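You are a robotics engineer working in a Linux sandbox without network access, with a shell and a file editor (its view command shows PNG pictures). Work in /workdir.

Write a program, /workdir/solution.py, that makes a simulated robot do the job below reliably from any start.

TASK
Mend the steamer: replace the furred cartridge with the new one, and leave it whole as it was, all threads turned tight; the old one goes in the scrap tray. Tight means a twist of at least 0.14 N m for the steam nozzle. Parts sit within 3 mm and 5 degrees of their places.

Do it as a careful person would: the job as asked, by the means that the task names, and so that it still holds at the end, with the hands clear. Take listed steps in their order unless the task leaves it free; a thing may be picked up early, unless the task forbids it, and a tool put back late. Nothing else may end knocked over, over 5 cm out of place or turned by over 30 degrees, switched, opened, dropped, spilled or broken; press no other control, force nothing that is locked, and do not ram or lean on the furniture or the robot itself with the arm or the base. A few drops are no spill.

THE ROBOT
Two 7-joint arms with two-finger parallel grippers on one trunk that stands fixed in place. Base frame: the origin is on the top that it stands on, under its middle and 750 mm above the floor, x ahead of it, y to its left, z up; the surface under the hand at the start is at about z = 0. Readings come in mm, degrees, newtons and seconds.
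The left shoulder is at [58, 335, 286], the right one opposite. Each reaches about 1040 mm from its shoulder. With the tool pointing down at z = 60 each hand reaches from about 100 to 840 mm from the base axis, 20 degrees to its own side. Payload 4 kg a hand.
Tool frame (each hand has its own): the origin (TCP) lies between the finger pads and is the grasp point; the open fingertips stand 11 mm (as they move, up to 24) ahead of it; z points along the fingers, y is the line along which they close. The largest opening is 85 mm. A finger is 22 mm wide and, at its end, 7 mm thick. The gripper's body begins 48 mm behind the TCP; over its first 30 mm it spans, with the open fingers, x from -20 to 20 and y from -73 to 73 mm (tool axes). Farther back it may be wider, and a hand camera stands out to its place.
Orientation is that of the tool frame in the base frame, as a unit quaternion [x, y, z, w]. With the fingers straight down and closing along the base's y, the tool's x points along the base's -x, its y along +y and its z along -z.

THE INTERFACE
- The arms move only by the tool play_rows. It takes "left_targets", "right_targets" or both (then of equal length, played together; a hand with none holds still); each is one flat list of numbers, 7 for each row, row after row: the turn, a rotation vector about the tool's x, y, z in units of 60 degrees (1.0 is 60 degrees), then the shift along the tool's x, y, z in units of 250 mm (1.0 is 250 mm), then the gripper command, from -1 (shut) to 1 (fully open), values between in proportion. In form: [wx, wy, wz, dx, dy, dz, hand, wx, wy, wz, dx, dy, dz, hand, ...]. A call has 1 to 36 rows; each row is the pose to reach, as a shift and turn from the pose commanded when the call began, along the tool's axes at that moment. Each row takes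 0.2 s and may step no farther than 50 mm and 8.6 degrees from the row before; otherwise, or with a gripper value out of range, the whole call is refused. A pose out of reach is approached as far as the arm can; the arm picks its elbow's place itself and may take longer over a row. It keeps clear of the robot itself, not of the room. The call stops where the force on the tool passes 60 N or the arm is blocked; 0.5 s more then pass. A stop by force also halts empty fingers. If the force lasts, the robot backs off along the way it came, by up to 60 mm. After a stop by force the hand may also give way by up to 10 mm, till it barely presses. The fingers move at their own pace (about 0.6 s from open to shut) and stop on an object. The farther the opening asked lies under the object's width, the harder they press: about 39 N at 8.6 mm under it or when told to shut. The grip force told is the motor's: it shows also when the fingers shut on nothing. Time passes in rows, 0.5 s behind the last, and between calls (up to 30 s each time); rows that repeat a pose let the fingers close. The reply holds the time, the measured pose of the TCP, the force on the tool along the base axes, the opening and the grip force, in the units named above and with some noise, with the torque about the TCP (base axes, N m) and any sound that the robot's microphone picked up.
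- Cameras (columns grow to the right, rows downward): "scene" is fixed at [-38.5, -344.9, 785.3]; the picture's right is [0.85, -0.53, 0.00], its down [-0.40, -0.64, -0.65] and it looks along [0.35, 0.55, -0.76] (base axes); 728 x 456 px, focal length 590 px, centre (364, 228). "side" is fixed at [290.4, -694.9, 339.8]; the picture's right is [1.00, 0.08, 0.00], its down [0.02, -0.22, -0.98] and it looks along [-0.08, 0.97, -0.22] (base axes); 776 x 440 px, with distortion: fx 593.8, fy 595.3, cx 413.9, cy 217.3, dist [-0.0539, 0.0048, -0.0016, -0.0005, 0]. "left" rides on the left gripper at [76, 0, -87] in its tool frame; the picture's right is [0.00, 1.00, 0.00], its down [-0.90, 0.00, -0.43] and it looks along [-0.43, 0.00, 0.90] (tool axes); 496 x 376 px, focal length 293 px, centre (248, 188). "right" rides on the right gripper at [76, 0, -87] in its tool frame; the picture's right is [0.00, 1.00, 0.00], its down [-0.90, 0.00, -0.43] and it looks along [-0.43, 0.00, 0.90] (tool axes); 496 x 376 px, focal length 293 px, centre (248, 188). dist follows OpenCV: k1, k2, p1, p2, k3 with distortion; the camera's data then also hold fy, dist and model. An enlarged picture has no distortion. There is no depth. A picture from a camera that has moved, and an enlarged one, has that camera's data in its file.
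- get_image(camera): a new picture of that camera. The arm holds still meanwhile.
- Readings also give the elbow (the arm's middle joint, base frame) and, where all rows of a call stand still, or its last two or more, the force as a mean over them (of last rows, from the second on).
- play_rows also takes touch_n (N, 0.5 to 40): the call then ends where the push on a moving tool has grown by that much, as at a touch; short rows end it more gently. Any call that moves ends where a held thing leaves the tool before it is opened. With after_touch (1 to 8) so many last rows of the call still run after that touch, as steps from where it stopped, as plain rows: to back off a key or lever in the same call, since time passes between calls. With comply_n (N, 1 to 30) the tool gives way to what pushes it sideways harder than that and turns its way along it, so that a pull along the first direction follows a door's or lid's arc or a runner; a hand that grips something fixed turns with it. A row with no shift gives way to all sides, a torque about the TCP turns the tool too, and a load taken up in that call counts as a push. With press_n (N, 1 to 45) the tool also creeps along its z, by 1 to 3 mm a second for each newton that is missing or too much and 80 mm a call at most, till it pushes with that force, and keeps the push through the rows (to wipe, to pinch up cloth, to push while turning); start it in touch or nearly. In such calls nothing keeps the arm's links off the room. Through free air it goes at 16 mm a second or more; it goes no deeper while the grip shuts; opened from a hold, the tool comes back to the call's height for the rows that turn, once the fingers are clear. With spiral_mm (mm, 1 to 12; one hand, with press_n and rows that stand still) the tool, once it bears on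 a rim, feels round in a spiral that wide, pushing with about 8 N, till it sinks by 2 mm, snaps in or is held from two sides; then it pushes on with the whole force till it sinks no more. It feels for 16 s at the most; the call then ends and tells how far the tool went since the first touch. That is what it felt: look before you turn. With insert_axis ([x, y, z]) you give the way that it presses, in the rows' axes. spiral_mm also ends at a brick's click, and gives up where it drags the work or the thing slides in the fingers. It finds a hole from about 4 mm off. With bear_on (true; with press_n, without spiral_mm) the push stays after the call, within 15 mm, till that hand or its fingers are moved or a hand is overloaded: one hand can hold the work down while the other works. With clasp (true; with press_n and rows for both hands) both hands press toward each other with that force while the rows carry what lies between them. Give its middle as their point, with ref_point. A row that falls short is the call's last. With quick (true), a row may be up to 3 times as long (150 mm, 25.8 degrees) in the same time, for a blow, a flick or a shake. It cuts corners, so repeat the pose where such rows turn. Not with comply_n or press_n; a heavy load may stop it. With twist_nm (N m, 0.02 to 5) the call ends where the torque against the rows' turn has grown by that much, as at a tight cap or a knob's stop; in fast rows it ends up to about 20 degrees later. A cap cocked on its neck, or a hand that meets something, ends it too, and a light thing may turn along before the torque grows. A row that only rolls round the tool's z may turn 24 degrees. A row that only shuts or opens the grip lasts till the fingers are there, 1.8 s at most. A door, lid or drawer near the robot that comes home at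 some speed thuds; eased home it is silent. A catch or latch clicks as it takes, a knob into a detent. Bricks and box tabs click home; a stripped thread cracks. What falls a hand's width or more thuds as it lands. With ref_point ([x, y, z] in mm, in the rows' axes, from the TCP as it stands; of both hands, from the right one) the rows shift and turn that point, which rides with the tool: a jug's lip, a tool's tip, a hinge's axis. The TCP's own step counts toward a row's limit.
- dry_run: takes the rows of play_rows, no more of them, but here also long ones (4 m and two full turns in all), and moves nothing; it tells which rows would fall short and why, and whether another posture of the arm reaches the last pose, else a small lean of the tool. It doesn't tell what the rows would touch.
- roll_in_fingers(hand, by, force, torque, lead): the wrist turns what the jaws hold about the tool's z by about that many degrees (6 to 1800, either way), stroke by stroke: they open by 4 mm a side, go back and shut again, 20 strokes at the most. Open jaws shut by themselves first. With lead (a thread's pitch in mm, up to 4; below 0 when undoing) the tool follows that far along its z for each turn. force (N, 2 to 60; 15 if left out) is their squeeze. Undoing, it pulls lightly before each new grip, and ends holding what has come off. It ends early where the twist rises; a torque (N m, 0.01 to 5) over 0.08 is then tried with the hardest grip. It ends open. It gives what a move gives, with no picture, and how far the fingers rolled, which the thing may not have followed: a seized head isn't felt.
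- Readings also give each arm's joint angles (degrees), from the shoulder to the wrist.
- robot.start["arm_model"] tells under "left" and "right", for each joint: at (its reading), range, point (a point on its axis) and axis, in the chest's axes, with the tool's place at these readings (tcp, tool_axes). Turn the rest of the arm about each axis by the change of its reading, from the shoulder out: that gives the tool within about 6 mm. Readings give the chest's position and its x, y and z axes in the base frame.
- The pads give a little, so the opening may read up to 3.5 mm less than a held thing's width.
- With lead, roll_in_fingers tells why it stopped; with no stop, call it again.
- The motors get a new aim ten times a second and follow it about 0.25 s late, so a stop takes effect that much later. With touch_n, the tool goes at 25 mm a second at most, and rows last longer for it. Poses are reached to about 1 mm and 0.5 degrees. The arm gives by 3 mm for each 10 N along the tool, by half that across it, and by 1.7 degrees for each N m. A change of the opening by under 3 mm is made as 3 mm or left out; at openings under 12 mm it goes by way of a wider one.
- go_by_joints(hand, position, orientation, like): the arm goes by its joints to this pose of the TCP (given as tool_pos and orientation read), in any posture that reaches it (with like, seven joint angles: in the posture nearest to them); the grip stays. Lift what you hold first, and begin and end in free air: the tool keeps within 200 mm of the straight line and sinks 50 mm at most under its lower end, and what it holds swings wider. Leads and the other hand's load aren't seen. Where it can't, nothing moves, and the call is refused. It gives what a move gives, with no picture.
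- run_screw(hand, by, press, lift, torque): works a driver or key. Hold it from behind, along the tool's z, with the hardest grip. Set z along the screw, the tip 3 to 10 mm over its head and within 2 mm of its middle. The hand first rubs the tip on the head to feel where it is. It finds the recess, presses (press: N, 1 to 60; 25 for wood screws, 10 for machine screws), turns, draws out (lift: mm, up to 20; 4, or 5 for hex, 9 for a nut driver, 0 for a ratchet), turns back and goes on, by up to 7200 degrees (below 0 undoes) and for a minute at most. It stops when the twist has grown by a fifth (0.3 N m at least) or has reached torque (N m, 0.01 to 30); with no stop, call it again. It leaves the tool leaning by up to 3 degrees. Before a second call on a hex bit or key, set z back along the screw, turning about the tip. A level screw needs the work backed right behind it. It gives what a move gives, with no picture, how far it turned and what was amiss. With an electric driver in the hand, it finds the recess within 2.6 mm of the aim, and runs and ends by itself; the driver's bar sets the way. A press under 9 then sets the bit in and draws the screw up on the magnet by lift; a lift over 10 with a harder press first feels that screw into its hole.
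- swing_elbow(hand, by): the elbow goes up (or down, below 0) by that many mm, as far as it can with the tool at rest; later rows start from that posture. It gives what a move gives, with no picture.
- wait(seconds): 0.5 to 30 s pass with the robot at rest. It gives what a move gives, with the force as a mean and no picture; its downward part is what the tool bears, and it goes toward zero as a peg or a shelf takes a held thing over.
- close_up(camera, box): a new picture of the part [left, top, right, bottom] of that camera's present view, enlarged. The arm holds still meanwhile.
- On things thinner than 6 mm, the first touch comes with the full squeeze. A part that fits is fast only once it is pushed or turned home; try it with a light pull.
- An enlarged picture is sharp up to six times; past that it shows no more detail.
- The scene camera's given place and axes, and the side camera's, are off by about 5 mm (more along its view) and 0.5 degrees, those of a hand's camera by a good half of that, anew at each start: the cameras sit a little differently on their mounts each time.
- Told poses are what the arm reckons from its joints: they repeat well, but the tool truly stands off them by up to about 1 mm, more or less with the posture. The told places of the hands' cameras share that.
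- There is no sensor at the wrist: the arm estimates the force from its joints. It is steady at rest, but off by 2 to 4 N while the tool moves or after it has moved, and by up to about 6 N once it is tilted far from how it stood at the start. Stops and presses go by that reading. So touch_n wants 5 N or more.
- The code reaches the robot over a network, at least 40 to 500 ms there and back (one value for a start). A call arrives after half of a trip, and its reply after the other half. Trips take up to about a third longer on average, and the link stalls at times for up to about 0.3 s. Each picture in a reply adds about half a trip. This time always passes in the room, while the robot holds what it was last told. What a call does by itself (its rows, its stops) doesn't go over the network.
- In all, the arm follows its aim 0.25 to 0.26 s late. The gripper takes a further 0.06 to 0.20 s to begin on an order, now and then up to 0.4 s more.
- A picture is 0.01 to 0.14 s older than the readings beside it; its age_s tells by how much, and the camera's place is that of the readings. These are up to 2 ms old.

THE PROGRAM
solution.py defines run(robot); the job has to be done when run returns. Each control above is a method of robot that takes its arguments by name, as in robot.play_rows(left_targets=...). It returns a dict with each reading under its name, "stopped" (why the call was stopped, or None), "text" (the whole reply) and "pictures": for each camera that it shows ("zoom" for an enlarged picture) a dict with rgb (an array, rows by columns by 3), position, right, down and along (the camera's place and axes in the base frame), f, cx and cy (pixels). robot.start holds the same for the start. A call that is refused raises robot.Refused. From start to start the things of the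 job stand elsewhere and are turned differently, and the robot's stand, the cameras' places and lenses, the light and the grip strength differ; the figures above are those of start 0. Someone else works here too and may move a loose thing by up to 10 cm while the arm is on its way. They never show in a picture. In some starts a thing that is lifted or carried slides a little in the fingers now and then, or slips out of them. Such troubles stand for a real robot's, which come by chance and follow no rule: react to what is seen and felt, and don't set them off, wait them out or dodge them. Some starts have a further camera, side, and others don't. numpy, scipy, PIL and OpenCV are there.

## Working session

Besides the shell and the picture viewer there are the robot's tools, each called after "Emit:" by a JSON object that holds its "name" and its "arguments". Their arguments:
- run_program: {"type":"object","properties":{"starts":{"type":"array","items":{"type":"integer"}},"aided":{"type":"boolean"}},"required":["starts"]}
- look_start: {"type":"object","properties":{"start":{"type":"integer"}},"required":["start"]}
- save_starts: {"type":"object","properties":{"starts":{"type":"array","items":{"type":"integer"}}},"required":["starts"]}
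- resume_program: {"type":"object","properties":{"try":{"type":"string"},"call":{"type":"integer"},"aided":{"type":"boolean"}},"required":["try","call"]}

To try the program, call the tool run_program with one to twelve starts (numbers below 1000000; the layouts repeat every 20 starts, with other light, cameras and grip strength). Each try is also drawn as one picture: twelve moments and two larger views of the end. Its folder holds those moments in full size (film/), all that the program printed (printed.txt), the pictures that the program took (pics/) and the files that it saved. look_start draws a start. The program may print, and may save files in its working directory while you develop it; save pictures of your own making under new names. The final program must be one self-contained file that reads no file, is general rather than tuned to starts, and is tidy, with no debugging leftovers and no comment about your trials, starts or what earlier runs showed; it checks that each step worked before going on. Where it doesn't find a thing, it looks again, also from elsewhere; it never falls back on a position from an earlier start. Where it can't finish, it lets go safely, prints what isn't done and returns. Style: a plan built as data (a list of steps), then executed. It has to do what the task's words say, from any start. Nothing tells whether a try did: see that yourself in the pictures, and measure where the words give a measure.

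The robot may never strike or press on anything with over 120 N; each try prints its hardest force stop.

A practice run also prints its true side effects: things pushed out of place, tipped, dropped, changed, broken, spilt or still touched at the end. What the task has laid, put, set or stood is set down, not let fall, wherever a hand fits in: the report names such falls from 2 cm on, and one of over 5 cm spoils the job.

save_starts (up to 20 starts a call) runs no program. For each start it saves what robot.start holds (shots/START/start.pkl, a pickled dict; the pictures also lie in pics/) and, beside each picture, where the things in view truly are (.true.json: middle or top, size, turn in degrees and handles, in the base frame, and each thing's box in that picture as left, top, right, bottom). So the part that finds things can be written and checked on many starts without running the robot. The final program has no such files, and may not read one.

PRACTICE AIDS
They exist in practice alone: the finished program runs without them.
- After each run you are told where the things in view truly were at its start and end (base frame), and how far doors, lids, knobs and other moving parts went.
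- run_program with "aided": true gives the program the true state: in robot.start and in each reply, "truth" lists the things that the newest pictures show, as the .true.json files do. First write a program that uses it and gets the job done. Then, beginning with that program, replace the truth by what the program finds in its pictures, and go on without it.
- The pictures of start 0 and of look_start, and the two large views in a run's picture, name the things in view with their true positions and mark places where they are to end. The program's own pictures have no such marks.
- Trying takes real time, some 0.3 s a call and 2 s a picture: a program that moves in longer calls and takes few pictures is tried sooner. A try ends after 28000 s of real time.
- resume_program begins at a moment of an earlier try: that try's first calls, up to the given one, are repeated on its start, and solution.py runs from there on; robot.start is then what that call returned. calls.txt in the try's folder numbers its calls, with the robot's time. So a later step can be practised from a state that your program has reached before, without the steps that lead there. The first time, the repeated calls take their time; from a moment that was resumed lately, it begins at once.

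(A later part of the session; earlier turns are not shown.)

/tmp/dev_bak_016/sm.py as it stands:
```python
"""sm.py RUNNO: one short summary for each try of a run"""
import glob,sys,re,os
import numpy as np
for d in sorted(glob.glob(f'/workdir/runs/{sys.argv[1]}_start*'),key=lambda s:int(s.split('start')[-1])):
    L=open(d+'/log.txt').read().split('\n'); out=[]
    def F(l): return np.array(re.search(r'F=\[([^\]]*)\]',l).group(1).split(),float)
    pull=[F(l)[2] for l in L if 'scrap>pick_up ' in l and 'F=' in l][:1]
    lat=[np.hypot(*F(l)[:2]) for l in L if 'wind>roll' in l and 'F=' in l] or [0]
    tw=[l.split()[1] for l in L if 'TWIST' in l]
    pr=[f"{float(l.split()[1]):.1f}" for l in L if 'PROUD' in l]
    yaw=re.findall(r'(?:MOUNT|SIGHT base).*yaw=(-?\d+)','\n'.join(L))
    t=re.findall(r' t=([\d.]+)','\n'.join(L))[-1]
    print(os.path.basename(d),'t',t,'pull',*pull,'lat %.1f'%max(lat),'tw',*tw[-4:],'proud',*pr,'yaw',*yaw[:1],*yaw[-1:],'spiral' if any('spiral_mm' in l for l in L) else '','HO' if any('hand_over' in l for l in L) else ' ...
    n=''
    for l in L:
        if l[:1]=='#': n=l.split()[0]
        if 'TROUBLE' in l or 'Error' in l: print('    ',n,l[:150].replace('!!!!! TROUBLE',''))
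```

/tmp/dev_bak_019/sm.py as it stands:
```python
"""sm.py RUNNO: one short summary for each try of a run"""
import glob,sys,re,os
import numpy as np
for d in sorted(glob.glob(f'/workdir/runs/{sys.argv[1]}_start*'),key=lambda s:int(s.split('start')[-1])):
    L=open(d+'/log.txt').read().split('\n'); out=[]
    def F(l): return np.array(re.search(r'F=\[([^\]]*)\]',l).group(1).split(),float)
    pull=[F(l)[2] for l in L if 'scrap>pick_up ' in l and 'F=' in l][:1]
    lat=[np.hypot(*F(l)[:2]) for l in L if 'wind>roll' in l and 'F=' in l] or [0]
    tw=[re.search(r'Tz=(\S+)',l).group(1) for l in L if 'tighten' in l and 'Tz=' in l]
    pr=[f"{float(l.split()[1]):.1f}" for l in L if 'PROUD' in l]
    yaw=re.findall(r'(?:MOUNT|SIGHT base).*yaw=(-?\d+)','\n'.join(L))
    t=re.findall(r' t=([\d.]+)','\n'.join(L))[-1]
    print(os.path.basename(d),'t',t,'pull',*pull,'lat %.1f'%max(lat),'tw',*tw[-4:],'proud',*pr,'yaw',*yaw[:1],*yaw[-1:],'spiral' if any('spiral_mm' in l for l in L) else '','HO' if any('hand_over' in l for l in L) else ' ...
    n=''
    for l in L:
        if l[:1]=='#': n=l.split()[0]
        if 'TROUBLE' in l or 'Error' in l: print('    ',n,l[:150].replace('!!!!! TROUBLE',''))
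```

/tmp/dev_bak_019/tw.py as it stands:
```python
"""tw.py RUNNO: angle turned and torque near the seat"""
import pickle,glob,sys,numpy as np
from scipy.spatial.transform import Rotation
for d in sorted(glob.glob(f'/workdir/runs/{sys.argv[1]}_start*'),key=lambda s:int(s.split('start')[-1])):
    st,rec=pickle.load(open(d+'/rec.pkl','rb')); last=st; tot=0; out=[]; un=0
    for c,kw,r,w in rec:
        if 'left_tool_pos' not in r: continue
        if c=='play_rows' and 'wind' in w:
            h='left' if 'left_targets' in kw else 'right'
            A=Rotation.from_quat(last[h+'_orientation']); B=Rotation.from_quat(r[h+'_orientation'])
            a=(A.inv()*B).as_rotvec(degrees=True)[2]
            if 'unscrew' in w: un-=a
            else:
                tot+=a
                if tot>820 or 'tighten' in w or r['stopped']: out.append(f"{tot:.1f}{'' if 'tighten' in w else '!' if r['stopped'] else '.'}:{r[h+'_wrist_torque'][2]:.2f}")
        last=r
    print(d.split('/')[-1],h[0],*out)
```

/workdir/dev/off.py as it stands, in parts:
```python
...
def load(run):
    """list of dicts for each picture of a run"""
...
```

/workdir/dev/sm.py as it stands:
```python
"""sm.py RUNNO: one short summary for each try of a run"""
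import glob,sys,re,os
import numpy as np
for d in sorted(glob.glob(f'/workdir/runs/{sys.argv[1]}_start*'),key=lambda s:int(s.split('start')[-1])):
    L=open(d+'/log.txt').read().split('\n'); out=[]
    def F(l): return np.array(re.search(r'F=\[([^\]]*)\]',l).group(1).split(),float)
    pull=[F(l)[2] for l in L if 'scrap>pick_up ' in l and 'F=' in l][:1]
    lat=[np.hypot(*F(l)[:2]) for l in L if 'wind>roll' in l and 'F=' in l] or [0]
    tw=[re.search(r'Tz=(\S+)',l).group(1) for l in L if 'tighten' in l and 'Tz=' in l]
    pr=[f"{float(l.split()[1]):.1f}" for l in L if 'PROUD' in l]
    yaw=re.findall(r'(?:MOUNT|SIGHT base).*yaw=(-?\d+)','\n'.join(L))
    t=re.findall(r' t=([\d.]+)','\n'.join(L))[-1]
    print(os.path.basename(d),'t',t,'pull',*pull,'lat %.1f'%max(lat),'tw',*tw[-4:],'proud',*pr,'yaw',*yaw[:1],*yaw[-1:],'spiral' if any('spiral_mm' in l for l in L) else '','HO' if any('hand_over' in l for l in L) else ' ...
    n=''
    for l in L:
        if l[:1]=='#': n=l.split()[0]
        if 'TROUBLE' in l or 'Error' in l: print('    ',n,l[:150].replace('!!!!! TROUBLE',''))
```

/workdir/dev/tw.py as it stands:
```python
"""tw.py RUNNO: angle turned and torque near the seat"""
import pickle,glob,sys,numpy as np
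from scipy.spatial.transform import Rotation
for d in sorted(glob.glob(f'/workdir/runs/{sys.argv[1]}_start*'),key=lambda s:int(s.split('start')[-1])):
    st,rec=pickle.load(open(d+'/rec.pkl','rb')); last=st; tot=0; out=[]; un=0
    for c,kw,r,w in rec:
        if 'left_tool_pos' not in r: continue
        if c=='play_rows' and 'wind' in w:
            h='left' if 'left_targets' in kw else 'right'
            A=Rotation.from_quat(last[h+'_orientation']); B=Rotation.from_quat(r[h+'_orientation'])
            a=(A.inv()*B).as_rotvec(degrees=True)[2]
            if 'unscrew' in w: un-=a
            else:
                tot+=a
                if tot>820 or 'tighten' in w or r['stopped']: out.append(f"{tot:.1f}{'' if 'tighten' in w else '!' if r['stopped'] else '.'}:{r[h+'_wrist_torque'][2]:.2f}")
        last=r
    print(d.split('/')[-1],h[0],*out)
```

Emit:
{"name": "run_program", "arguments": {"starts": [113,114,115,117,118,119,100,104,105,108], "aided": true}}

```text
start 113: the program ran to its end; ended at 493 s after 326 calls; force stops 0; side effects: none; picture: runs/022_start113/film.png
truly, at the start (base frame, mm): cap steamer middle [216.0, -55.0, 36.0], turned -101.0 degrees; new cartridge middle [201.0, 205.0, 43.0], turned 21.0 degrees; steam dome middle [216.0, -55.0, 105.0], turned -101.0 degrees; scrap tray top [358.0, 294.0, 4.0], turned -95.0 degrees; cap steamer leaflet middle [550.0, 31.0, 133.0], turned -94.0 degrees; scrap tray middle [358.0, 294.0, 15.0], turned -95.0 degrees; spray bottle trigger middle [587.0, -451.0, 225.0], turned to -0.0 degrees (shut 0.0, open 20.0); cartridge board middle [234.0, 230.0, 12.0], turned -82.0 degrees; box lid middle [263.0, 508.0, 100.0], turned -88.0 degrees; spray bottle middle [600.0,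 -485.0, 135.0], turned -70.0 degrees; baseball cap middle [294.0, 505.0, 74.0], its own corners [[165.0, 584.0, 38.0], [165.0, 441.0, 27.0], [373.0, 430.0, 60.0], [370.0, 566.0, 82.0]], 71% lying open
truly, at the end (base frame, mm): cap steamer middle [217.0, -54.0, 36.0], turned -101.0 degrees; new cartridge middle [217.0, -54.0, 62.0], turned 6.0 degrees; steam dome middle [217.0, -54.0, 105.0], turned -101.0 degrees; furred cartridge middle [360.0, 293.0, 39.0], turned -97.0 degrees; scrap tray top [358.0, 294.0, 4.0], turned -95.0 degrees; box lid middle [263.0, 508.0, 100.0], turned -88.0 degrees; lid of the empty box middle [495.0, -665.0, 100.0], turned -92.0 degrees; baseball cap middle [294.0, 505.0, 74.0], its own corners [[165.0, 584.0, 38.0], [165.0, 441.0, 27.0], [373.0, 430.0, 60.0], [370.0, 566.0, 82.0]], 71% lying open; spray bottle trigger middle [587.0, -451.0, 225.0], turned to -0.0 degrees (shut 0.0, open 20.0); storage box middle [263.0, 508.0, 50.0], turned -88.0 degrees; lint roller roll middle [222.0, -607.0, 26.0], turned to 0.0 degrees (shut 0.0, open 360.0); baseball cap middle [272.0, 514.0, 49.0], its own corners [[123.0, 580.0, 15.0], [133.0, 430.0, 13.0], [343.0, 438.0, 15.0], [400.0, 607.0, 62.0]], 68% lying open; lint roller middle [215.0, -658.0, 26.0], turned 82.0 degrees; empty storage box middle [495.0, -665.0, 50.0], turned -92.0 degrees; sponge middle [390.0, -485.0, 16.0]; cap brush middle [209.0, -428.0, 16.0], turned -62.0 degrees
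truly, parts that move: spray bottle trigger turns from 0 (shut) to 20 (open) degrees: -0 at the start, -0 to -0 on the way, -0 at the end; lint roller roll turns from 0 (shut) to 360 (open) degrees: 0 at the start, 0 to 0 on the way, 0 at the end
The steamer is mended.

start 114: the program ran to its end; ended at 636 s after 327 calls; force stops 0; side effects: none; picture: runs/022_start114/film.png
truly, at the start (base frame, mm): cap steamer middle [234.0, -9.0, 36.0], turned -103.0 degrees; new cartridge middle [188.0, 118.0, 17.0], turned -33.0 degrees; steam dome middle [234.0, -9.0, 105.0], turned -103.0 degrees; scrap tray top [356.0, 256.0, 4.0], turned -106.0 degrees; scrap tray middle [356.0, 256.0, 15.0], turned -106.0 degrees; box lid middle [263.0, 508.0, 100.0], turned -88.0 degrees; cap steamer leaflet middle [556.0, 34.0, 133.0], turned -84.0 degrees; cartridge board middle [213.0, 212.0, 12.0], turned -117.0 degrees; baseball cap middle [294.0, 505.0, 74.0], its own corners [[165.0, 584.0, 38.0], [165.0, 441.0, 27.0], [373.0, 430.0, 60.0], [370.0, 566.0, 82.0]], 71% lying open; storage box middle [263.0, 508.0, 50.0], turned -88.0 degrees; baseball cap middle [272.0, 514.0, 49.0], its own corners [[123.0, 580.0, 15.0], [133.0, 430.0, 13.0], [343.0, 438.0, 15.0], [400.0, 607.0, 62.0]], 68% lying open
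truly, at the end (base frame, mm): cap steamer middle [234.0, -9.0, 36.0], turned -103.0 degrees; new cartridge middle [234.0, -10.0, 62.0], turned 37.0 degrees; steam dome middle [234.0, -9.0, 105.0], turned -107.0 degrees; furred cartridge middle [358.0, 257.0, 39.0], turned -105.0 degrees; scrap tray top [356.0, 256.0, 4.0], turned -106.0 degrees; box lid middle [263.0, 508.0, 100.0], turned -88.0 degrees; lid of the empty box middle [495.0, -665.0, 100.0], turned -92.0 degrees; baseball cap middle [294.0, 505.0, 74.0], its own corners [[165.0, 584.0, 38.0], [165.0, 441.0, 27.0], [373.0, 430.0, 60.0], [370.0, 566.0, 82.0]], 71% lying open; spray bottle trigger middle [587.0, -451.0, 225.0], turned to -0.0 degrees (shut 0.0, open 20.0); storage box middle [263.0, 508.0, 50.0], turned -88.0 degrees; lint roller roll middle [222.0, -607.0, 26.0], turned to 0.0 degrees (shut 0.0, open 360.0); baseball cap middle [272.0, 514.0, 49.0], its own corners [[123.0, 580.0, 15.0], [133.0, 430.0, 13.0], [343.0, 438.0, 15.0], [400.0, 607.0, 62.0]], 68% lying open; lint roller middle [215.0, -658.0, 26.0], turned 82.0 degrees; empty storage box middle [495.0, -665.0, 50.0], turned -92.0 degrees; sponge middle [390.0, -485.0, 16.0]; cap brush middle [209.0, -428.0, 16.0], turned -62.0 degrees
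truly, parts that move: spray bottle trigger turns from 0 (shut) to 20 (open) degrees: -0 at the start, -0 to -0 on the way, -0 at the end; lint roller roll turns from 0 (shut) to 360 (open) degrees: 0 at the start, 0 to 0 on the way, 0 at the end
The steamer is mended.

start 115: the program ran to its end; ended at 536 s after 311 calls; force stops 0; side effects: none; picture: runs/022_start115/film.png
truly, at the start (base frame, mm): cap steamer middle [250.0, -19.0, 36.0], turned -52.0 degrees; new cartridge middle [169.0, 238.0, 35.0], turned -91.0 degrees; steam dome middle [250.0, -19.0, 105.0], turned -52.0 degrees; scrap tray top [349.0, 267.0, 4.0], turned -82.0 degrees; cap steamer leaflet middle [555.0, 10.0, 133.0], turned -92.0 degrees; scrap tray middle [349.0, 267.0, 15.0], turned -82.0 degrees; box lid middle [263.0, 508.0, 100.0], turned -88.0 degrees; cartridge board middle [230.0, 206.0, 12.0], turned -98.0 degrees; baseball cap middle [294.0, 505.0, 74.0], its own corners [[165.0, 584.0, 38.0], [165.0, 441.0, 27.0], [373.0, 430.0, 60.0], [370.0, 566.0, 82.0]], 71% lying open; storage box middle [263.0, 508.0, 50.0], turned -88.0 degrees; baseball cap middle [272.0, 514.0, 49.0], its own corners [[123.0, 580.0, 15.0], [133.0, 430.0, 13.0], [343.0, 438.0, 15.0], [400.0, 607.0, 62.0]], 68% lying open
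truly, at the end (base frame, mm): cap steamer middle [250.0, -19.0, 36.0], turned -52.0 degrees; new cartridge middle [250.0, -18.0, 62.0], turned -111.0 degrees; steam dome middle [250.0, -19.0, 105.0], turned -53.0 degrees; furred cartridge middle [350.0, 267.0, 39.0], turned -48.0 degrees; scrap tray top [349.0, 267.0, 4.0], turned -82.0 degrees; box lid middle [263.0, 508.0, 100.0], turned -88.0 degrees; lid of the empty box middle [495.0, -665.0, 100.0], turned -92.0 degrees; baseball cap middle [294.0, 505.0, 74.0], its own corners [[165.0, 584.0, 38.0], [165.0, 441.0, 27.0], [373.0, 430.0, 60.0], [370.0, 566.0, 82.0]], 71% lying open; spray bottle trigger middle [587.0, -451.0, 225.0], turned to -0.0 degrees (shut 0.0, open 20.0); storage box middle [263.0, 508.0, 50.0], turned -88.0 degrees; lint roller roll middle [222.0, -607.0, 26.0], turned to 0.0 degrees (shut 0.0, open 360.0); baseball cap middle [272.0, 514.0, 49.0], its own corners [[123.0, 580.0, 15.0], [133.0, 430.0, 13.0], [343.0, 438.0, 15.0], [400.0, 607.0, 62.0]], 68% lying open; lint roller middle [215.0, -658.0, 26.0], turned 82.0 degrees; empty storage box middle [495.0, -665.0, 50.0], turned -92.0 degrees; sponge middle [390.0, -485.0, 16.0]; cap brush middle [209.0, -428.0, 16.0], turned -62.0 degrees
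truly, parts that move: spray bottle trigger turns from 0 (shut) to 20 (open) degrees: -0 at the start, -0 to -0 on the way, -0 at the end; lint roller roll turns from 0 (shut) to 360 (open) degrees: 0 at the start, 0 to 0 on the way, 0 at the end
The steamer is mended.

start 117: the program ran to its end; ended at 527 s after 304 calls; force stops 0; side effects: none; picture: runs/022_start117/film.png
truly, at the start (base frame, mm): cap steamer middle [281.0, -44.0, 36.0], turned -149.0 degrees; new cartridge middle [264.0, 249.0, 43.0], turned -88.0 degrees; steam dome middle [281.0, -44.0, 105.0], turned -149.0 degrees; scrap tray top [370.0, 254.0, 4.0], turned -97.0 degrees; scrap tray middle [370.0, 254.0, 15.0], turned -97.0 degrees; cap steamer leaflet middle [547.0, 1.0, 133.0], turned -88.0 degrees; box lid middle [263.0, 508.0, 100.0], turned -88.0 degrees; cartridge board middle [226.0, 229.0, 12.0], turned -107.0 degrees; baseball cap middle [294.0, 505.0, 74.0], its own corners [[165.0, 584.0, 38.0], [165.0, 441.0, 27.0], [373.0, 430.0, 60.0], [370.0, 566.0, 82.0]], 71% lying open; storage box middle [263.0, 508.0, 50.0], turned -88.0 degrees; baseball cap middle [272.0, 514.0, 49.0], its own corners [[123.0, 580.0, 15.0], [133.0, 430.0, 13.0], [343.0, 438.0, 15.0], [400.0, 607.0, 62.0]], 68% lying open; spray bottle trigger middle [587.0, -451.0, 225.0], turned to -0.0 degrees (shut 0.0, open 20.0)
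truly, at the end (base frame, mm): cap steamer middle [281.0, -43.0, 36.0], turned -149.0 degrees; new cartridge middle [282.0, -43.0, 62.0], turned -106.0 degrees; steam dome middle [281.0, -43.0, 105.0], turned -149.0 degrees; furred cartridge middle [371.0, 255.0, 39.0], turned -140.0 degrees; scrap tray top [370.0, 255.0, 4.0], turned -97.0 degrees; box lid middle [263.0, 508.0, 100.0], turned -88.0 degrees; lid of the empty box middle [495.0, -665.0, 100.0], turned -92.0 degrees; baseball cap middle [294.0, 505.0, 74.0], its own corners [[165.0, 584.0, 38.0], [165.0, 441.0, 27.0], [373.0, 430.0, 60.0], [370.0, 566.0, 82.0]], 71% lying open; spray bottle trigger middle [587.0, -451.0, 225.0], turned to -0.0 degrees (shut 0.0, open 20.0); storage box middle [263.0, 508.0, 50.0], turned -88.0 degrees; lint roller roll middle [222.0, -607.0, 26.0], turned to 0.0 degrees (shut 0.0, open 360.0); baseball cap middle [272.0, 514.0, 49.0], its own corners [[123.0, 580.0, 15.0], [133.0, 430.0, 13.0], [343.0, 438.0, 15.0], [400.0, 607.0, 62.0]], 68% lying open; lint roller middle [215.0, -658.0, 26.0], turned 82.0 degrees; empty storage box middle [495.0, -665.0, 50.0], turned -92.0 degrees; sponge middle [390.0, -485.0, 16.0]; cap brush middle [209.0, -428.0, 16.0], turned -62.0 degrees
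truly, parts that move: spray bottle trigger turns from 0 (shut) to 20 (open) degrees: -0 at the start, -0 to -0 on the way, -0 at the end; lint roller roll turns from 0 (shut) to 360 (open) degrees: 0 at the start, 0 to 0 on the way, 0 at the end
The steamer is mended.

start 118: the program ran to its end; ended at 643 s after 374 calls; force stops 0; side effects: none; picture: runs/022_start118/film.png
truly, at the start (base frame, mm): cap steamer middle [245.0, -17.0, 36.0], turned -77.0 degrees; new cartridge middle [254.0, 120.0, 17.0], turned 38.0 degrees; steam dome middle [245.0, -17.0, 105.0], turned -77.0 degrees; scrap tray top [307.0, 303.0, 4.0], turned -73.0 degrees; scrap tray middle [307.0, 303.0, 15.0], turned -73.0 degrees; cap steamer leaflet middle [569.0, -20.0, 133.0], turned -95.0 degrees; box lid middle [263.0, 508.0, 100.0], turned -88.0 degrees; cartridge board middle [168.0, 169.0, 12.0], turned -53.0 degrees; baseball cap middle [294.0, 505.0, 74.0], its own corners [[165.0, 584.0, 38.0], [165.0, 441.0, 27.0], [373.0, 430.0, 60.0], [370.0, 566.0, 82.0]], 71% lying open; storage box middle [263.0, 508.0, 50.0], turned -88.0 degrees; baseball cap middle [272.0, 514.0, 49.0], its own corners [[123.0, 580.0, 15.0], [133.0, 430.0, 13.0], [343.0, 438.0, 15.0], [400.0, 607.0, 62.0]], 68% lying open
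truly, at the end (base frame, mm): cap steamer middle [245.0, -17.0, 36.0], turned -77.0 degrees; new cartridge middle [245.0, -18.0, 62.0], turned 177.0 degrees; steam dome middle [245.0, -17.0, 105.0], turned -77.0 degrees; furred cartridge middle [308.0, 303.0, 39.0], turned -68.0 degrees; scrap tray top [307.0, 303.0, 4.0], turned -73.0 degrees; box lid middle [263.0, 508.0, 100.0], turned -88.0 degrees; lid of the empty box middle [495.0, -665.0, 100.0], turned -92.0 degrees; baseball cap middle [294.0, 505.0, 74.0], its own corners [[165.0, 584.0, 38.0], [165.0, 441.0, 27.0], [373.0, 430.0, 60.0], [370.0, 566.0, 82.0]], 71% lying open; spray bottle trigger middle [587.0, -451.0, 225.0], turned to -0.0 degrees (shut 0.0, open 20.0); storage box middle [263.0, 508.0, 50.0], turned -88.0 degrees; lint roller roll middle [222.0, -607.0, 26.0], turned to 0.0 degrees (shut 0.0, open 360.0); baseball cap middle [272.0, 514.0, 49.0], its own corners [[123.0, 580.0, 15.0], [133.0, 430.0, 13.0], [343.0, 438.0, 15.0], [400.0, 607.0, 62.0]], 68% lying open; lint roller middle [215.0, -658.0, 26.0], turned 82.0 degrees; empty storage box middle [495.0, -665.0, 50.0], turned -92.0 degrees; sponge middle [390.0, -485.0, 16.0]; spray bottle middle [600.0, -485.0, 135.0], turned -70.0 degrees
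truly, parts that move: spray bottle trigger turns from 0 (shut) to 20 (open) degrees: -0 at the start, -0 to -0 on the way, -0 at the end; lint roller roll turns from 0 (shut) to 360 (open) degrees: 0 at the start, 0 to 0 on the way, 0 at the end
push the new cartridge home: the new cartridge is not between the fingers
The steamer is mended.

start 119: the program ran to its end; ended at 585 s after 329 calls; force stops 0; side effects: none; picture: runs/022_start119/film.png
truly, at the start (base frame, mm): cap steamer middle [233.0, -83.0, 36.0], turned -70.0 degrees; new cartridge middle [227.0, 298.0, 17.0], turned -3.0 degrees; steam dome middle [233.0, -83.0, 105.0], turned -70.0 degrees; scrap tray top [340.0, 298.0, 4.0], turned -86.0 degrees; cap steamer leaflet middle [543.0, -15.0, 133.0], turned -90.0 degrees; scrap tray middle [340.0, 298.0, 15.0], turned -86.0 degrees; box lid middle [263.0, 508.0, 100.0], turned -88.0 degrees; cartridge board middle [204.0, 207.0, 12.0], turned -94.0 degrees; baseball cap middle [294.0, 505.0, 74.0], its own corners [[165.0, 584.0, 38.0], [165.0, 441.0, 27.0], [373.0, 430.0, 60.0], [370.0, 566.0, 82.0]], 71% lying open
truly, at the end (base frame, mm): cap steamer middle [233.0, -83.0, 36.0], turned -70.0 degrees; new cartridge middle [233.0, -84.0, 62.0], turned 125.0 degrees; steam dome middle [233.0, -83.0, 105.0], turned -70.0 degrees; furred cartridge middle [341.0, 298.0, 39.0], turned -60.0 degrees; scrap tray top [340.0, 298.0, 4.0], turned -86.0 degrees; box lid middle [263.0, 508.0, 100.0], turned -88.0 degrees; lid of the empty box middle [495.0, -665.0, 100.0], turned -92.0 degrees; baseball cap middle [294.0, 505.0, 74.0], its own corners [[165.0, 584.0, 38.0], [165.0, 441.0, 27.0], [373.0, 430.0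, 60.0], [370.0, 566.0, 82.0]], 71% lying open; storage box middle [263.0, 508.0, 50.0], turned -88.0 degrees; lint roller roll middle [222.0, -607.0, 26.0], turned to 0.0 degrees (shut 0.0, open 360.0); baseball cap middle [272.0, 514.0, 49.0], its own corners [[123.0, 580.0, 15.0], [133.0, 430.0, 13.0], [343.0, 438.0, 15.0], [400.0, 607.0, 62.0]], 68% lying open; lint roller middle [215.0, -658.0, 26.0], turned 82.0 degrees; baseball cap middle [269.0, 514.0, 46.0], its own corners [[133.0, 586.0, 6.0], [139.0, 432.0, 6.0], [347.0, 453.0, 14.0], [348.0, 589.0, 16.0]], 70% lying open; empty storage box middle [495.0, -665.0, 50.0], turned -92.0 degrees; sponge middle [390.0, -485.0, 16.0]; cap brush middle [209.0, -428.0, 16.0], turned -62.0 degrees
truly, parts that move: lint roller roll turns from 0 (shut) to 360 (open) degrees: 0 at the start, 0 to 0 on the way, 0 at the end
The steamer is mended.

start 100: the program ran to its end; ended at 531 s after 312 calls; force stops 0; side effects: none; picture: runs/022_start100/film.png
truly, at the start (base frame, mm): cap steamer middle [276.0, -85.0, 36.0], turned -104.0 degrees; new cartridge middle [242.0, 186.0, 43.0], turned -163.0 degrees; steam dome middle [276.0, -85.0, 105.0], turned -104.0 degrees; scrap tray top [364.0, 285.0, 4.0], turned -85.0 degrees; cap steamer leaflet middle [553.0, 40.0, 133.0], turned -94.0 degrees; scrap tray middle [364.0, 285.0, 15.0], turned -85.0 degrees; spray bottle trigger middle [587.0, -451.0, 225.0], turned to -0.0 degrees (shut 0.0, open 20.0); cartridge board middle [204.0, 167.0, 12.0], turned -118.0 degrees
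truly, at the end (base frame, mm): cap steamer middle [276.0, -85.0, 36.0], turned -104.0 degrees; new cartridge middle [276.0, -84.0, 62.0], turned 175.0 degrees; steam dome middle [276.0, -85.0, 105.0], turned -104.0 degrees; furred cartridge middle [364.0, 286.0, 39.0], turned -89.0 degrees; scrap tray top [364.0, 285.0, 4.0], turned -85.0 degrees; box lid middle [263.0, 508.0, 100.0], turned -88.0 degrees; lid of the empty box middle [495.0, -665.0, 100.0], turned -92.0 degrees; baseball cap middle [294.0, 505.0, 74.0], its own corners [[165.0, 584.0, 38.0], [165.0, 441.0, 27.0], [373.0, 430.0, 60.0], [370.0, 566.0, 82.0]], 71% lying open; spray bottle trigger middle [587.0, -451.0, 225.0], turned to -0.0 degrees (shut 0.0, open 20.0); storage box middle [263.0, 508.0, 50.0], turned -88.0 degrees; lint roller roll middle [222.0, -607.0, 26.0], turned to 0.0 degrees (shut 0.0, open 360.0); baseball cap middle [272.0, 514.0, 49.0], its own corners [[123.0, 580.0, 15.0], [133.0, 430.0, 13.0], [343.0, 438.0, 15.0], [400.0, 607.0, 62.0]], 68% lying open; lint roller middle [215.0, -658.0, 26.0], turned 82.0 degrees; empty storage box middle [495.0, -665.0, 50.0], turned -92.0 degrees; sponge middle [390.0, -485.0, 16.0]; cap brush middle [209.0, -428.0, 16.0], turned -62.0 degrees
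truly, parts that move: spray bottle trigger turns from 0 (shut) to 20 (open) degrees: -0 at the start, -0 to -0 on the way, -0 at the end; lint roller roll turns from 0 (shut) to 360 (open) degrees: 0 at the start, 0 to 0 on the way, 0 at the end
The steamer is mended.

start 104: the program ran to its end; ended at 589 s after 307 calls; force stops 0; side effects: none; picture: runs/022_start104/film.png
truly, at the start (base frame, mm): cap steamer middle [313.0, -14.0, 36.0], turned -54.0 degrees; new cartridge middle [256.0, 244.0, 43.0], turned 20.0 degrees; steam dome middle [313.0, -14.0, 105.0], turned -54.0 degrees; scrap tray top [368.0, 268.0, 4.0], turned -85.0 degrees; cap steamer leaflet middle [569.0, 14.0, 133.0], turned -88.0 degrees; scrap tray middle [368.0, 268.0, 15.0], turned -85.0 degrees; box lid middle [263.0, 508.0, 100.0], turned -88.0 degrees; baseball cap middle [294.0, 505.0, 74.0], its own corners [[165.0, 584.0, 38.0], [165.0, 441.0, 27.0], [373.0, 430.0, 60.0], [370.0, 566.0, 82.0]], 71% lying open; storage box middle [263.0, 508.0, 50.0], turned -88.0 degrees; cartridge board middle [224.0, 216.0, 12.0], turned -93.0 degrees; baseball cap middle [272.0, 514.0, 49.0], its own corners [[123.0, 580.0, 15.0], [133.0, 430.0, 13.0], [343.0, 438.0, 15.0], [400.0, 607.0, 62.0]], 68% lying open; spray bottle trigger middle [587.0, -451.0, 225.0], turned to -0.0 degrees (shut 0.0, open 20.0)
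truly, at the end (base frame, mm): cap steamer middle [313.0, -14.0, 36.0], turned -54.0 degrees; new cartridge middle [314.0, -14.0, 62.0], turned 1.0 degrees; steam dome middle [313.0, -14.0, 105.0], turned -54.0 degrees; furred cartridge middle [369.0, 268.0, 39.0], turned -43.0 degrees; scrap tray top [368.0, 268.0, 4.0], turned -85.0 degrees; box lid middle [263.0, 508.0, 100.0], turned -88.0 degrees; lid of the empty box middle [495.0, -665.0, 100.0], turned -92.0 degrees; baseball cap middle [294.0, 505.0, 74.0], its own corners [[165.0, 584.0, 38.0], [165.0, 441.0, 27.0], [373.0, 430.0, 60.0], [370.0, 566.0, 82.0]], 71% lying open; spray bottle trigger middle [587.0, -451.0, 225.0], turned to -0.0 degrees (shut 0.0, open 20.0); storage box middle [263.0, 508.0, 50.0], turned -88.0 degrees; lint roller roll middle [222.0, -607.0, 26.0], turned to 0.0 degrees (shut 0.0, open 360.0); baseball cap middle [272.0, 514.0, 49.0], its own corners [[123.0, 580.0, 15.0], [133.0, 430.0, 13.0], [343.0, 438.0, 15.0], [400.0, 607.0, 62.0]], 68% lying open; lint roller middle [215.0, -658.0, 26.0], turned 82.0 degrees; empty storage box middle [495.0, -665.0, 50.0], turned -92.0 degrees; sponge middle [390.0, -485.0, 16.0]; cap brush middle [209.0, -428.0, 16.0], turned -62.0 degrees
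truly, parts that move: spray bottle trigger turns from 0 (shut) to 20 (open) degrees: -0 at the start, -0 to -0 on the way, -0 at the end; lint roller roll turns from 0 (shut) to 360 (open) degrees: 0 at the start, 0 to 0 on the way, 0 at the end
The steamer is mended.

start 105: the program ran to its end; ended at 535 s after 320 calls; force stops 0; side effects: none; picture: runs/022_start105/film.png
truly, at the start (base frame, mm): cap steamer middle [275.0, -15.0, 36.0], turned -49.0 degrees; new cartridge middle [226.0, 261.0, 43.0], turned -95.0 degrees; steam dome middle [275.0, -15.0, 105.0], turned -49.0 degrees; scrap tray top [356.0, 299.0, 4.0], turned -73.0 degrees; cap steamer leaflet middle [542.0, 64.0, 133.0], turned -90.0 degrees; scrap tray middle [356.0, 299.0, 15.0], turned -73.0 degrees; spray bottle trigger middle [587.0, -401.0, 225.0], turned to -0.0 degrees (shut 0.0, open 20.0); box lid middle [263.0, 558.0, 100.0], turned -88.0 degrees; spray bottle middle [600.0, -435.0, 135.0], turned -70.0 degrees; baseball cap middle [294.0, 555.0, 74.0], its own corners [[165.0, 634.0, 38.0], [165.0, 491.0, 27.0], [373.0, 480.0, 60.0], [370.0, 616.0, 82.0]], 71% lying open; cartridge board middle [189.0, 237.0, 12.0], turned -100.0 degrees; sponge middle [390.0, -435.0, 16.0]; storage box middle [263.0, 558.0, 50.0], turned -88.0 degrees
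truly, at the end (base frame, mm): cap steamer middle [275.0, -15.0, 36.0], turned -49.0 degrees; new cartridge middle [276.0, -14.0, 62.0], turned -111.0 degrees; steam dome middle [275.0, -15.0, 105.0], turned -49.0 degrees; furred cartridge middle [356.0, 299.0, 39.0], turned -40.0 degrees; scrap tray top [357.0, 299.0, 4.0], turned -73.0 degrees; box lid middle [263.0, 558.0, 100.0], turned -88.0 degrees; lid of the empty box middle [495.0, -615.0, 100.0], turned -92.0 degrees; baseball cap middle [294.0, 555.0, 74.0], its own corners [[165.0, 634.0, 38.0], [165.0, 491.0, 27.0], [373.0, 480.0, 60.0], [370.0, 616.0, 82.0]], 71% lying open; storage box middle [263.0, 558.0, 50.0], turned -88.0 degrees; baseball cap middle [272.0, 564.0, 49.0], its own corners [[123.0, 630.0, 15.0], [133.0, 480.0, 13.0], [343.0, 488.0, 15.0], [400.0, 657.0, 62.0]], 68% lying open; spray bottle trigger middle [587.0, -401.0, 225.0], turned to -0.0 degrees (shut 0.0, open 20.0); lint roller middle [215.0, -608.0, 26.0], turned 82.0 degrees; lint roller roll middle [222.0, -557.0, 26.0], turned to 0.0 degrees (shut 0.0, open 360.0); empty storage box middle [495.0, -615.0, 50.0], turned -92.0 degrees; sponge middle [390.0, -435.0, 16.0]; spray bottle middle [600.0, -435.0, 135.0], turned -70.0 degrees
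truly, parts that move: spray bottle trigger turns from 0 (shut) to 20 (open) degrees: -0 at the start, -0 to -0 on the way, -0 at the end; lint roller roll turns from 0 (shut) to 360 (open) degrees: 0 at the start, 0 to 0 on the way, 0 at the end
The steamer is mended.

start 108: the program ran to its end; ended at 545 s after 348 calls; force stops 0; side effects: none; picture: runs/022_start108/film.png
truly, at the start (base frame, mm): cap steamer middle [248.0, -69.0, 36.0], turned -127.0 degrees; new cartridge middle [299.0, 211.0, 33.0], turned -58.0 degrees; steam dome middle [248.0, -69.0, 105.0], turned -127.0 degrees; scrap tray top [370.0, 256.0, 4.0], turned -85.0 degrees; cap steamer leaflet middle [542.0, 85.0, 133.0], turned -91.0 degrees; scrap tray middle [370.0, 256.0, 15.0], turned -85.0 degrees; cartridge board middle [225.0, 198.0, 12.0], turned -92.0 degrees; spray bottle trigger middle [587.0, -451.0, 225.0], turned to -0.0 degrees (shut 0.0, open 20.0); box lid middle [263.0, 508.0, 100.0], turned -88.0 degrees; baseball cap middle [294.0, 505.0, 74.0], its own corners [[165.0, 584.0, 38.0], [165.0, 441.0, 27.0], [373.0, 430.0, 60.0], [370.0, 566.0, 82.0]], 71% lying open; storage box middle [263.0, 508.0, 50.0], turned -88.0 degrees; baseball cap middle [272.0, 514.0, 49.0], its own corners [[123.0, 580.0, 15.0], [133.0, 430.0, 13.0], [343.0, 438.0, 15.0], [400.0, 607.0, 62.0]], 68% lying open
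truly, at the end (base frame, mm): cap steamer middle [248.0, -69.0, 36.0], turned -127.0 degrees; new cartridge middle [248.0, -70.0, 62.0], turned -117.0 degrees; steam dome middle [248.0, -69.0, 105.0], turned -129.0 degrees; furred cartridge middle [371.0, 256.0, 39.0], turned -120.0 degrees; scrap tray top [370.0, 256.0, 4.0], turned -85.0 degrees; box lid middle [263.0, 508.0, 100.0], turned -88.0 degrees; lid of the empty box middle [495.0, -665.0, 100.0], turned -92.0 degrees; baseball cap middle [294.0, 505.0, 74.0], its own corners [[165.0, 584.0, 38.0], [165.0, 441.0, 27.0], [373.0, 430.0, 60.0], [370.0, 566.0, 82.0]], 71% lying open; spray bottle trigger middle [587.0, -451.0, 225.0], turned to -0.0 degrees (shut 0.0, open 20.0); storage box middle [263.0, 508.0, 50.0], turned -88.0 degrees; lint roller roll middle [222.0, -607.0, 26.0], turned to 0.0 degrees (shut 0.0, open 360.0); baseball cap middle [272.0, 514.0, 49.0], its own corners [[123.0, 580.0, 15.0], [133.0, 430.0, 13.0], [343.0, 438.0, 15.0], [400.0, 607.0, 62.0]], 68% lying open; lint roller middle [215.0, -658.0, 26.0], turned 82.0 degrees; empty storage box middle [495.0, -665.0, 50.0], turned -92.0 degrees; sponge middle [390.0, -485.0, 16.0]; cap brush middle [209.0, -428.0, 16.0], turned -62.0 degrees
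truly, parts that move: spray bottle trigger turns from 0 (shut) to 20 (open) degrees: -0 at the start, -0 to -0 on the way, -0 at the end; lint roller roll turns from 0 (shut) to 360 (open) degrees: 0 at the start, 0 to 0 on the way, 0 at the end
The steamer is mended.
```

```bash
cd /workdir && cp -r dev /tmp/dev_bak_022 && python dev/sm.py 022; python dev/tw.py 022 | awk '{printf "%s %s ", $1,$2; for(i=3;i<=8;i++) printf "%s ", $i; printf "... "; for(i=NF-7;i<=NF;i++) printf "%s ", $i; print ""}'; grep -B7 "TROUBLE" runs/022_start118/log.txt | cut -c1-200
```

```text
022_start100 t 530.8 pull lat 7.1 tw 0.61 0.54 0.56 0.7 proud -0.2 yaw -104 -104   pop snap
022_start104 t 588.4 pull lat 3.7 tw 0.57 0.53 0.67 0.74 proud -0.5 yaw -54 -54   pop snap
022_start105 t 535.1 pull lat 3.5 tw 0.57 0.52 0.5 0.72 proud -0.1 yaw -49 -49 spiral  pop snap
022_start108 t 545.1 pull lat 6.5 tw 0.25 0.41 0.72 0.78 proud -0.1 yaw -127 -127 spiral HO pop snap
022_start113 t 492.9 pull lat 5.5 tw 0.51 0.59 0.58 0.76 proud -0.5 yaw -101 -101   pop snap
022_start114 t 635.8 pull lat 3.6 tw 0.22 0.21 0.27 0.74 proud -0.5 yaw -103 -103  HO pop snap
022_start115 t 536.0 pull lat 6.0 tw 0.36 0.42 0.63 0.76 proud -0.7 yaw -52 -52   pop snap
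022_start117 t 527.0 pull lat 5.2 tw 0.21 0.25 0.29 0.69 proud -0.4 yaw -149 -149   pop snap
022_start118 t 642.4 pull lat 4.4 tw 0.35 0.25 0.46 0.82 proud 0.2 yaw -77 -77 spiral HO pop snap
     #163  the new cartridge is not between the fingers
022_start119 t 584.5 pull lat 3.7 tw 0.15 0.2 0.44 0.72 proud 0.3 yaw -70 -70 spiral HO pop snap
022_start100 r 872.9.:0.07 880.6.:0.13 881.1:0.09 882.1:0.07 883.2:0.15 884.0:0.14 ... 899.9:0.50 901.0:0.45 901.8:0.41 902.5:0.67 903.5:0.61 904.3:0.54 905.7:0.56 905.9:0.70 
022_start104 r 872.2.:-0.05 879.8.:0.02 880.5:0.22 881.5:0.20 882.5:0.12 883.5:0.12 ... 900.3:0.19 901.4:0.11 901.7:0.50 902.8:0.50 903.7:0.57 905.1:0.53 905.7:0.67 906.4:0.74 
022_start105 r 873.1.:0.08 880.5.:-0.06 881.2:0.08 882.3:0.11 883.2:0.09 884.1:0.12 ... 899.0:0.33 900.2:0.27 900.7:0.24 901.2:0.58 902.4:0.57 903.3:0.52 904.4:0.50 904.8:0.72 
022_start108 l 872.9.:0.10 880.6.:0.01 881.3:0.11 882.3:0.14 883.4:0.20 884.1:0.19 ... 897.2:0.26 898.0:0.30 899.1:0.18 900.0:0.23 901.3:0.25 902.0:0.41 902.2:0.72 903.2:0.78 
022_start113 r 872.1.:0.10 879.7.:0.03 880.2:0.12 881.4:0.09 882.4:0.10 883.2:0.13 ... 904.9:0.33 905.6:0.28 906.7:0.26 907.8:0.40 908.6:0.51 909.3:0.59 910.4:0.58 911.3:0.76 
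022_start114 l 871.4.:-0.06 879.3.:-0.01 879.9:-0.02 881.2:0.01 881.9:0.06 882.7:0.05 ... 895.7:0.28 896.6:0.30 897.6:0.31 898.7:0.23 899.6:0.22 900.4:0.21 901.5:0.27 901.5:0.74 
022_start115 r 871.9.:0.04 879.7.:0.08 880.1:0.12 881.2:0.13 882.2:0.10 883.3:0.08 ... 898.0:0.09 899.2:0.14 900.2:0.14 900.8:0.15 901.5:0.36 902.7:0.42 902.8:0.63 904.0:0.76 
022_start117 r 872.7.:-0.07 880.7.:0.02 881.3:0.13 882.3:0.09 883.3:0.04 884.3:0.01 ... 896.4:0.20 897.0:0.17 898.0:0.17 898.9:0.24 900.0:0.21 900.9:0.25 902.0:0.29 902.4:0.69 
022_start118 l 872.5.:0.08 880.2.:0.16 881.3:0.14 882.4:0.10 883.2:0.10 884.3:0.19 ... 895.8:0.16 896.9:0.19 897.9:0.20 898.8:0.14 899.9:0.35 900.9:0.25 901.3:0.46 901.9:0.82 
022_start119 l 872.3.:-0.02 880.0.:0.02 880.5:-0.01 881.7:-0.04 882.5:-0.03 883.4:0.03 ... 895.4:0.12 896.3:0.10 897.3:0.12 898.4:0.15 899.4:0.15 900.3:0.20 901.0:0.44 901.7:0.72 
#159 insert>over_steamer>pick_up>grasp>line_up>travel>feel r t=264.6 p=[240.  138.2 101.9] e=[-0.68 -0.46 -0.5 ] y=-51 l=[-1.17 -0.84] F=[-1.   0.7 -1.1] Tz=-0.06 w=56.9 q7=52 {'touch_n': 10.0} 
#160 pic insert>over_steamer>pick_up>grasp>line_up>sight
   SIGHT new cartridge True 1 0.97 0.97 [254.68 119.99  17.54] tilt=89.6 TRUE c=[254.0, 120.0, 17.0] tilt=90 yaw=38.0
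#161 insert>over_steamer>pick_up>grasp r t=265.8 p=[241.5 137.4  99.7] e=[0.16 0.42 0.3 ] y=-52 l=[-0.2  -0.41] F=[-2.   1.  -1.1] Tz=0.11 w=56.9 q7=53  
#162 insert>over_steamer>pick_up>grasp>feel r t=269.2 p=[241.7 136.1  29.2] e=[-0.01 -0.52 -0.2 ] y=-52 l=[-0.3  -0.36] F=[0.3 0.1 2.7] Tz=0.16 w=56.9 q7=51 {'touch_n': 10.0} 
#163 pic insert>over_steamer>pick_up>grasp>sight
   SIGHT new cartridge False 1 0.0 0.0 TRUE c=[327.0, 167.0, 17.0] tilt=90 yaw=-125.0
!!!!! TROUBLE the new cartridge is not between the fingers
```

```bash
cd /workdir && python - <<'E'
import pickle,glob
for d in sorted(glob.glob('runs/022_*')):
    st,rec=pickle.load(open(d+'/rec.pkl','rb'))
    out=[]
    for c,k,r,w in rec:
        for t in r.get('truth') or []:
            if t['name']=='steam nozzle':
                s=(w.split('>')[0],t['yaw'],t['centre'][2])
                if not out or out[-1][1:]!=s[1:]: out.append(s); last=t
    print(d[-3:],*[f"{a[:6]}:{b:.0f}/{z:.0f}" for a,b,z in out])
print(last)
E
```

```text
100 unscre:-104/86 unscre:65/87 unscre:72/87 unscre:73/87 unscre:72/87 unscre:-111/89 unscre:65/90 unscre:-119/92 unscre:57/93 unscre:-127/94 unscre:-127/105 set_as:-127/151 set_as:-127/150 set_as:-127/45 set_as:-127/26 screw_:-127/42 screw_:-127/86 screw_:-127/151 screw_:-129/157 screw_:-129/156 screw_:-129/151 screw_:-129/134 screw_:-128/93 screw_:64/92 screw_:56/92 screw_:-112/90 screw_:-120/90 screw_:72/89 screw_:64/89 screw_:-104/88 screw_:-112/87 screw_:80/86 screw_:72/86 screw_:71/86 screw_:70/86 screw_:69/86 screw_:68/86 screw_:67/86 screw_:66/86 screw_:65/86 screw_:64/86 screw_:63/86 screw_:62/86 screw_:61/86 screw_:60/86 screw_:59/86 screw_:58/86 screw_:57/86 screw_:56/86 screw_:55/86 screw_:54/86 screw_:53/86 screw_:52/86 screw_:51/86
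104 unscre:-54/86 unscre:114/87 unscre:122/87 unscre:123/87 unscre:-61/89 unscre:115/90 unscre:-69/92 unscre:107/93 unscre:-77/95 unscre:-77/105 set_as:-77/151 set_as:-77/150 set_as:-77/46 set_as:-77/26 screw_:-77/41 screw_:-77/85 screw_:-77/150 screw_:-101/155 screw_:-101/150 screw_:-101/133 screw_:-100/93 screw_:92/92 screw_:84/92 screw_:-84/90 screw_:-92/90 screw_:100/89 screw_:92/89 screw_:-76/88 screw_:-84/87 screw_:108/86 screw_:101/86 screw_:100/86 screw_:99/86 screw_:98/86 screw_:97/86 screw_:96/86 screw_:95/86 screw_:94/86 screw_:93/86 screw_:92/86 screw_:91/86 screw_:90/86 screw_:89/86 screw_:88/86 screw_:87/86 screw_:86/86 screw_:85/86 screw_:84/86 screw_:83/86 screw_:82/86 screw_:81/86 screw_:80/86 screw_:79/86
105 unscre:-49/86 unscre:119/87 unscre:127/87 unscre:-57/89 unscre:119/90 unscre:-65/92 unscre:111/93 unscre:-73/94 unscre:-73/105 set_as:-73/151 set_as:-73/149 set_as:-73/150 set_as:-73/149 set_as:-73/44 set_as:-73/26 screw_:-73/42 screw_:-73/86 screw_:-73/150 screw_:-72/157 screw_:-72/156 screw_:-72/150 screw_:-72/133 screw_:-72/93 screw_:120/92 screw_:112/92 screw_:-56/90 screw_:-64/90 screw_:127/89 screw_:120/89 screw_:119/89 screw_:-49/88 screw_:-57/87 screw_:135/86 screw_:127/86 screw_:126/86 screw_:125/86 screw_:124/86 screw_:123/86 screw_:122/86 screw_:121/86 screw_:120/86 screw_:119/86 screw_:118/86 screw_:117/86 screw_:116/86 screw_:115/86 screw_:113/86 screw_:112/86 screw_:110/86 screw_:109/86 screw_:107/86
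108 unscre:-127/86 unscre:41/87 unscre:49/87 unscre:-135/89 unscre:41/90 unscre:42/90 unscre:-142/92 unscre:34/93 unscre:35/93 unscre:-149/95 unscre:-149/104 set_as:-149/152 set_as:-149/151 set_as:-149/46 set_as:-149/26 screw_:-149/42 screw_:-149/86 screw_:-149/150 screw_:-172/155 screw_:-172/149 screw_:-172/132 screw_:-172/93 screw_:20/92 screw_:12/92 screw_:-156/90 screw_:-164/90 screw_:27/89 screw_:19/89 screw_:-149/88 screw_:-157/87 screw_:35/86 screw_:27/86 screw_:26/86 screw_:25/86 screw_:24/86 screw_:23/86 screw_:22/86 screw_:21/86 screw_:20/86 screw_:19/86 screw_:18/86 screw_:17/86 screw_:16/86 screw_:15/86 screw_:14/86 screw_:13/86 screw_:12/86 screw_:11/86 screw_:9/86 screw_:8/86 screw_:7/86
113 unscre:-101/86 unscre:67/87 unscre:75/87 unscre:-109/89 unscre:68/90 unscre:-116/92 unscre:60/93 unscre:-124/95 unscre:-124/105 set_as:-124/152 set_as:-124/150 set_as:-124/46 set_as:-124/26 screw_:-124/42 screw_:-124/86 screw_:-124/150 screw_:-118/157 screw_:-118/151 screw_:-118/133 screw_:-118/93 screw_:74/92 screw_:66/92 screw_:67/92 screw_:-101/90 screw_:-109/90 screw_:82/89 screw_:75/89 screw_:74/89 screw_:-94/88 screw_:-102/87 screw_:90/86 screw_:82/86 screw_:80/86 screw_:79/86 screw_:78/86 screw_:76/86 screw_:75/86 screw_:74/86 screw_:73/86 screw_:71/86 screw_:70/86 screw_:69/86 screw_:68/86 screw_:67/86 screw_:66/86 screw_:65/86 screw_:64/86 screw_:63/86 screw_:62/86 screw_:61/86 screw_:60/86 screw_:61/86 screw_:60/86 screw_:61/86
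114 unscre:-103/86 unscre:65/87 unscre:73/87 unscre:-111/89 unscre:65/90 unscre:-119/92 unscre:58/93 unscre:57/93 unscre:-127/94 unscre:-127/105 set_as:-127/151 set_as:-130/147 set_as:-130/148 set_as:-131/42 set_as:-131/26 screw_:-131/41 screw_:-131/85 screw_:-131/150 screw_:-157/156 screw_:-157/150 screw_:-159/133 screw_:-159/93 screw_:33/92 screw_:25/92 screw_:24/92 screw_:-143/90 screw_:-151/90 screw_:41/89 screw_:33/89 screw_:-134/88 screw_:-142/87 screw_:50/86 screw_:42/86 screw_:40/86 screw_:39/86 screw_:38/86 screw_:37/86 screw_:36/86 screw_:35/86 screw_:33/86 screw_:32/86 screw_:31/86 screw_:30/86 screw_:29/86 screw_:28/86 screw_:27/86 screw_:26/86 screw_:25/86 screw_:24/86 screw_:23/86 screw_:22/86 screw_:21/86 screw_:20/86
115 unscre:-52/86 unscre:116/87 unscre:124/87 unscre:-60/89 unscre:116/90 unscre:-68/92 unscre:108/93 unscre:-75/95 unscre:-76/106 set_as:-76/105 set_as:-76/151 set_as:-76/150 set_as:-76/151 set_as:-76/150 set_as:-76/46 set_as:-76/26 screw_:-76/41 screw_:-76/85 screw_:-76/132 screw_:-76/131 screw_:-69/138 screw_:-69/137 screw_:-69/151 screw_:-68/150 screw_:-68/133 screw_:-68/93 screw_:124/92 screw_:116/92 screw_:-52/90 screw_:-60/90 screw_:132/89 screw_:124/89 screw_:-44/88 screw_:-52/87 screw_:140/86 screw_:132/86 screw_:131/86 screw_:130/86 screw_:128/86 screw_:127/86 screw_:126/86 screw_:125/86 screw_:124/86 screw_:123/86 screw_:122/86 screw_:121/86 screw_:120/86 screw_:119/86 screw_:118/86 screw_:117/86 screw_:116/86 screw_:115/86 screw_:114/86 screw_:113/86 screw_:112/86 screw_:111/86
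117 unscre:-149/86 unscre:18/87 unscre:27/87 unscre:-157/89 unscre:19/90 unscre:-164/92 unscre:-165/92 unscre:12/93 unscre:-172/95 unscre:-172/105 set_as:-172/104 set_as:-172/152 set_as:-172/150 set_as:-172/46 set_as:-172/26 screw_:-172/42 screw_:-172/85 screw_:-172/151 screw_:-172/156 screw_:-172/151 screw_:-172/134 screw_:-172/93 screw_:20/92 screw_:12/92 screw_:-156/90 screw_:-164/90 screw_:28/89 screw_:20/89 screw_:-148/88 screw_:-156/87 screw_:36/86 screw_:28/86 screw_:27/86 screw_:26/86 screw_:25/86 screw_:24/86 screw_:23/86 screw_:22/86 screw_:21/86 screw_:19/86 screw_:17/86 screw_:15/86 screw_:14/86 screw_:12/86 screw_:11/86 screw_:10/86 screw_:9/86 screw_:8/86 screw_:7/86
118 unscre:-77/86 unscre:91/87 unscre:99/87 unscre:-85/89 unscre:91/90 unscre:-93/92 unscre:84/93 unscre:-100/95 unscre:-100/104 set_as:-100/141 set_as:-101/139 set_as:-101/140 set_as:-100/45 set_as:-100/26 screw_:-100/31 screw_:-100/75 screw_:-100/140 screw_:-124/146 screw_:-124/151 screw_:-124/150 screw_:-124/134 screw_:-124/93 screw_:69/92 screw_:61/92 screw_:-108/90 screw_:-116/90 screw_:76/89 screw_:68/89 screw_:-100/88 screw_:-108/87 screw_:84/86 screw_:76/86 screw_:75/86 screw_:74/86 screw_:73/86 screw_:72/86 screw_:71/86 screw_:70/86 screw_:69/86 screw_:68/86 screw_:67/86 screw_:66/86 screw_:65/86 screw_:64/86 screw_:63/86 screw_:62/86 screw_:61/86 screw_:60/86 screw_:59/86 screw_:58/86 screw_:57/86 screw_:56/86 screw_:55/86
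119 unscre:-70/86 unscre:98/87 unscre:106/87 unscre:107/87 unscre:-77/89 unscre:99/90 unscre:98/90 unscre:-86/92 unscre:-85/92 unscre:-86/92 unscre:91/93 unscre:-93/95 unscre:-93/104 set_as:-93/150 set_as:-93/149 set_as:-93/150 set_as:-93/45 set_as:-93/26 screw_:-94/26 screw_:-94/42 screw_:-94/85 screw_:-94/151 screw_:-117/155 screw_:-117/156 screw_:-117/150 screw_:-117/133 screw_:-117/93 screw_:75/92 screw_:67/92 screw_:-102/90 screw_:-109/90 screw_:83/89 screw_:75/89 screw_:-93/88 screw_:-101/87 screw_:90/86 screw_:83/86 screw_:82/86 screw_:81/86 screw_:80/86 screw_:79/86 screw_:78/86 screw_:77/86 screw_:76/86 screw_:75/86 screw_:74/86 screw_:73/86 screw_:71/86 screw_:69/86 screw_:68/86 screw_:67/86 screw_:66/86 screw_:65/86 screw_:64/86 screw_:63/86 screw_:62/86
{'name': 'steam nozzle', 'centre': [233.0, -83.0, 86.0], 'size': [55.0, 55.0, 51.0], 'yaw': 62.0, 'tilt': 0, 'foot_top_z': [60.0, 111.0]}
```

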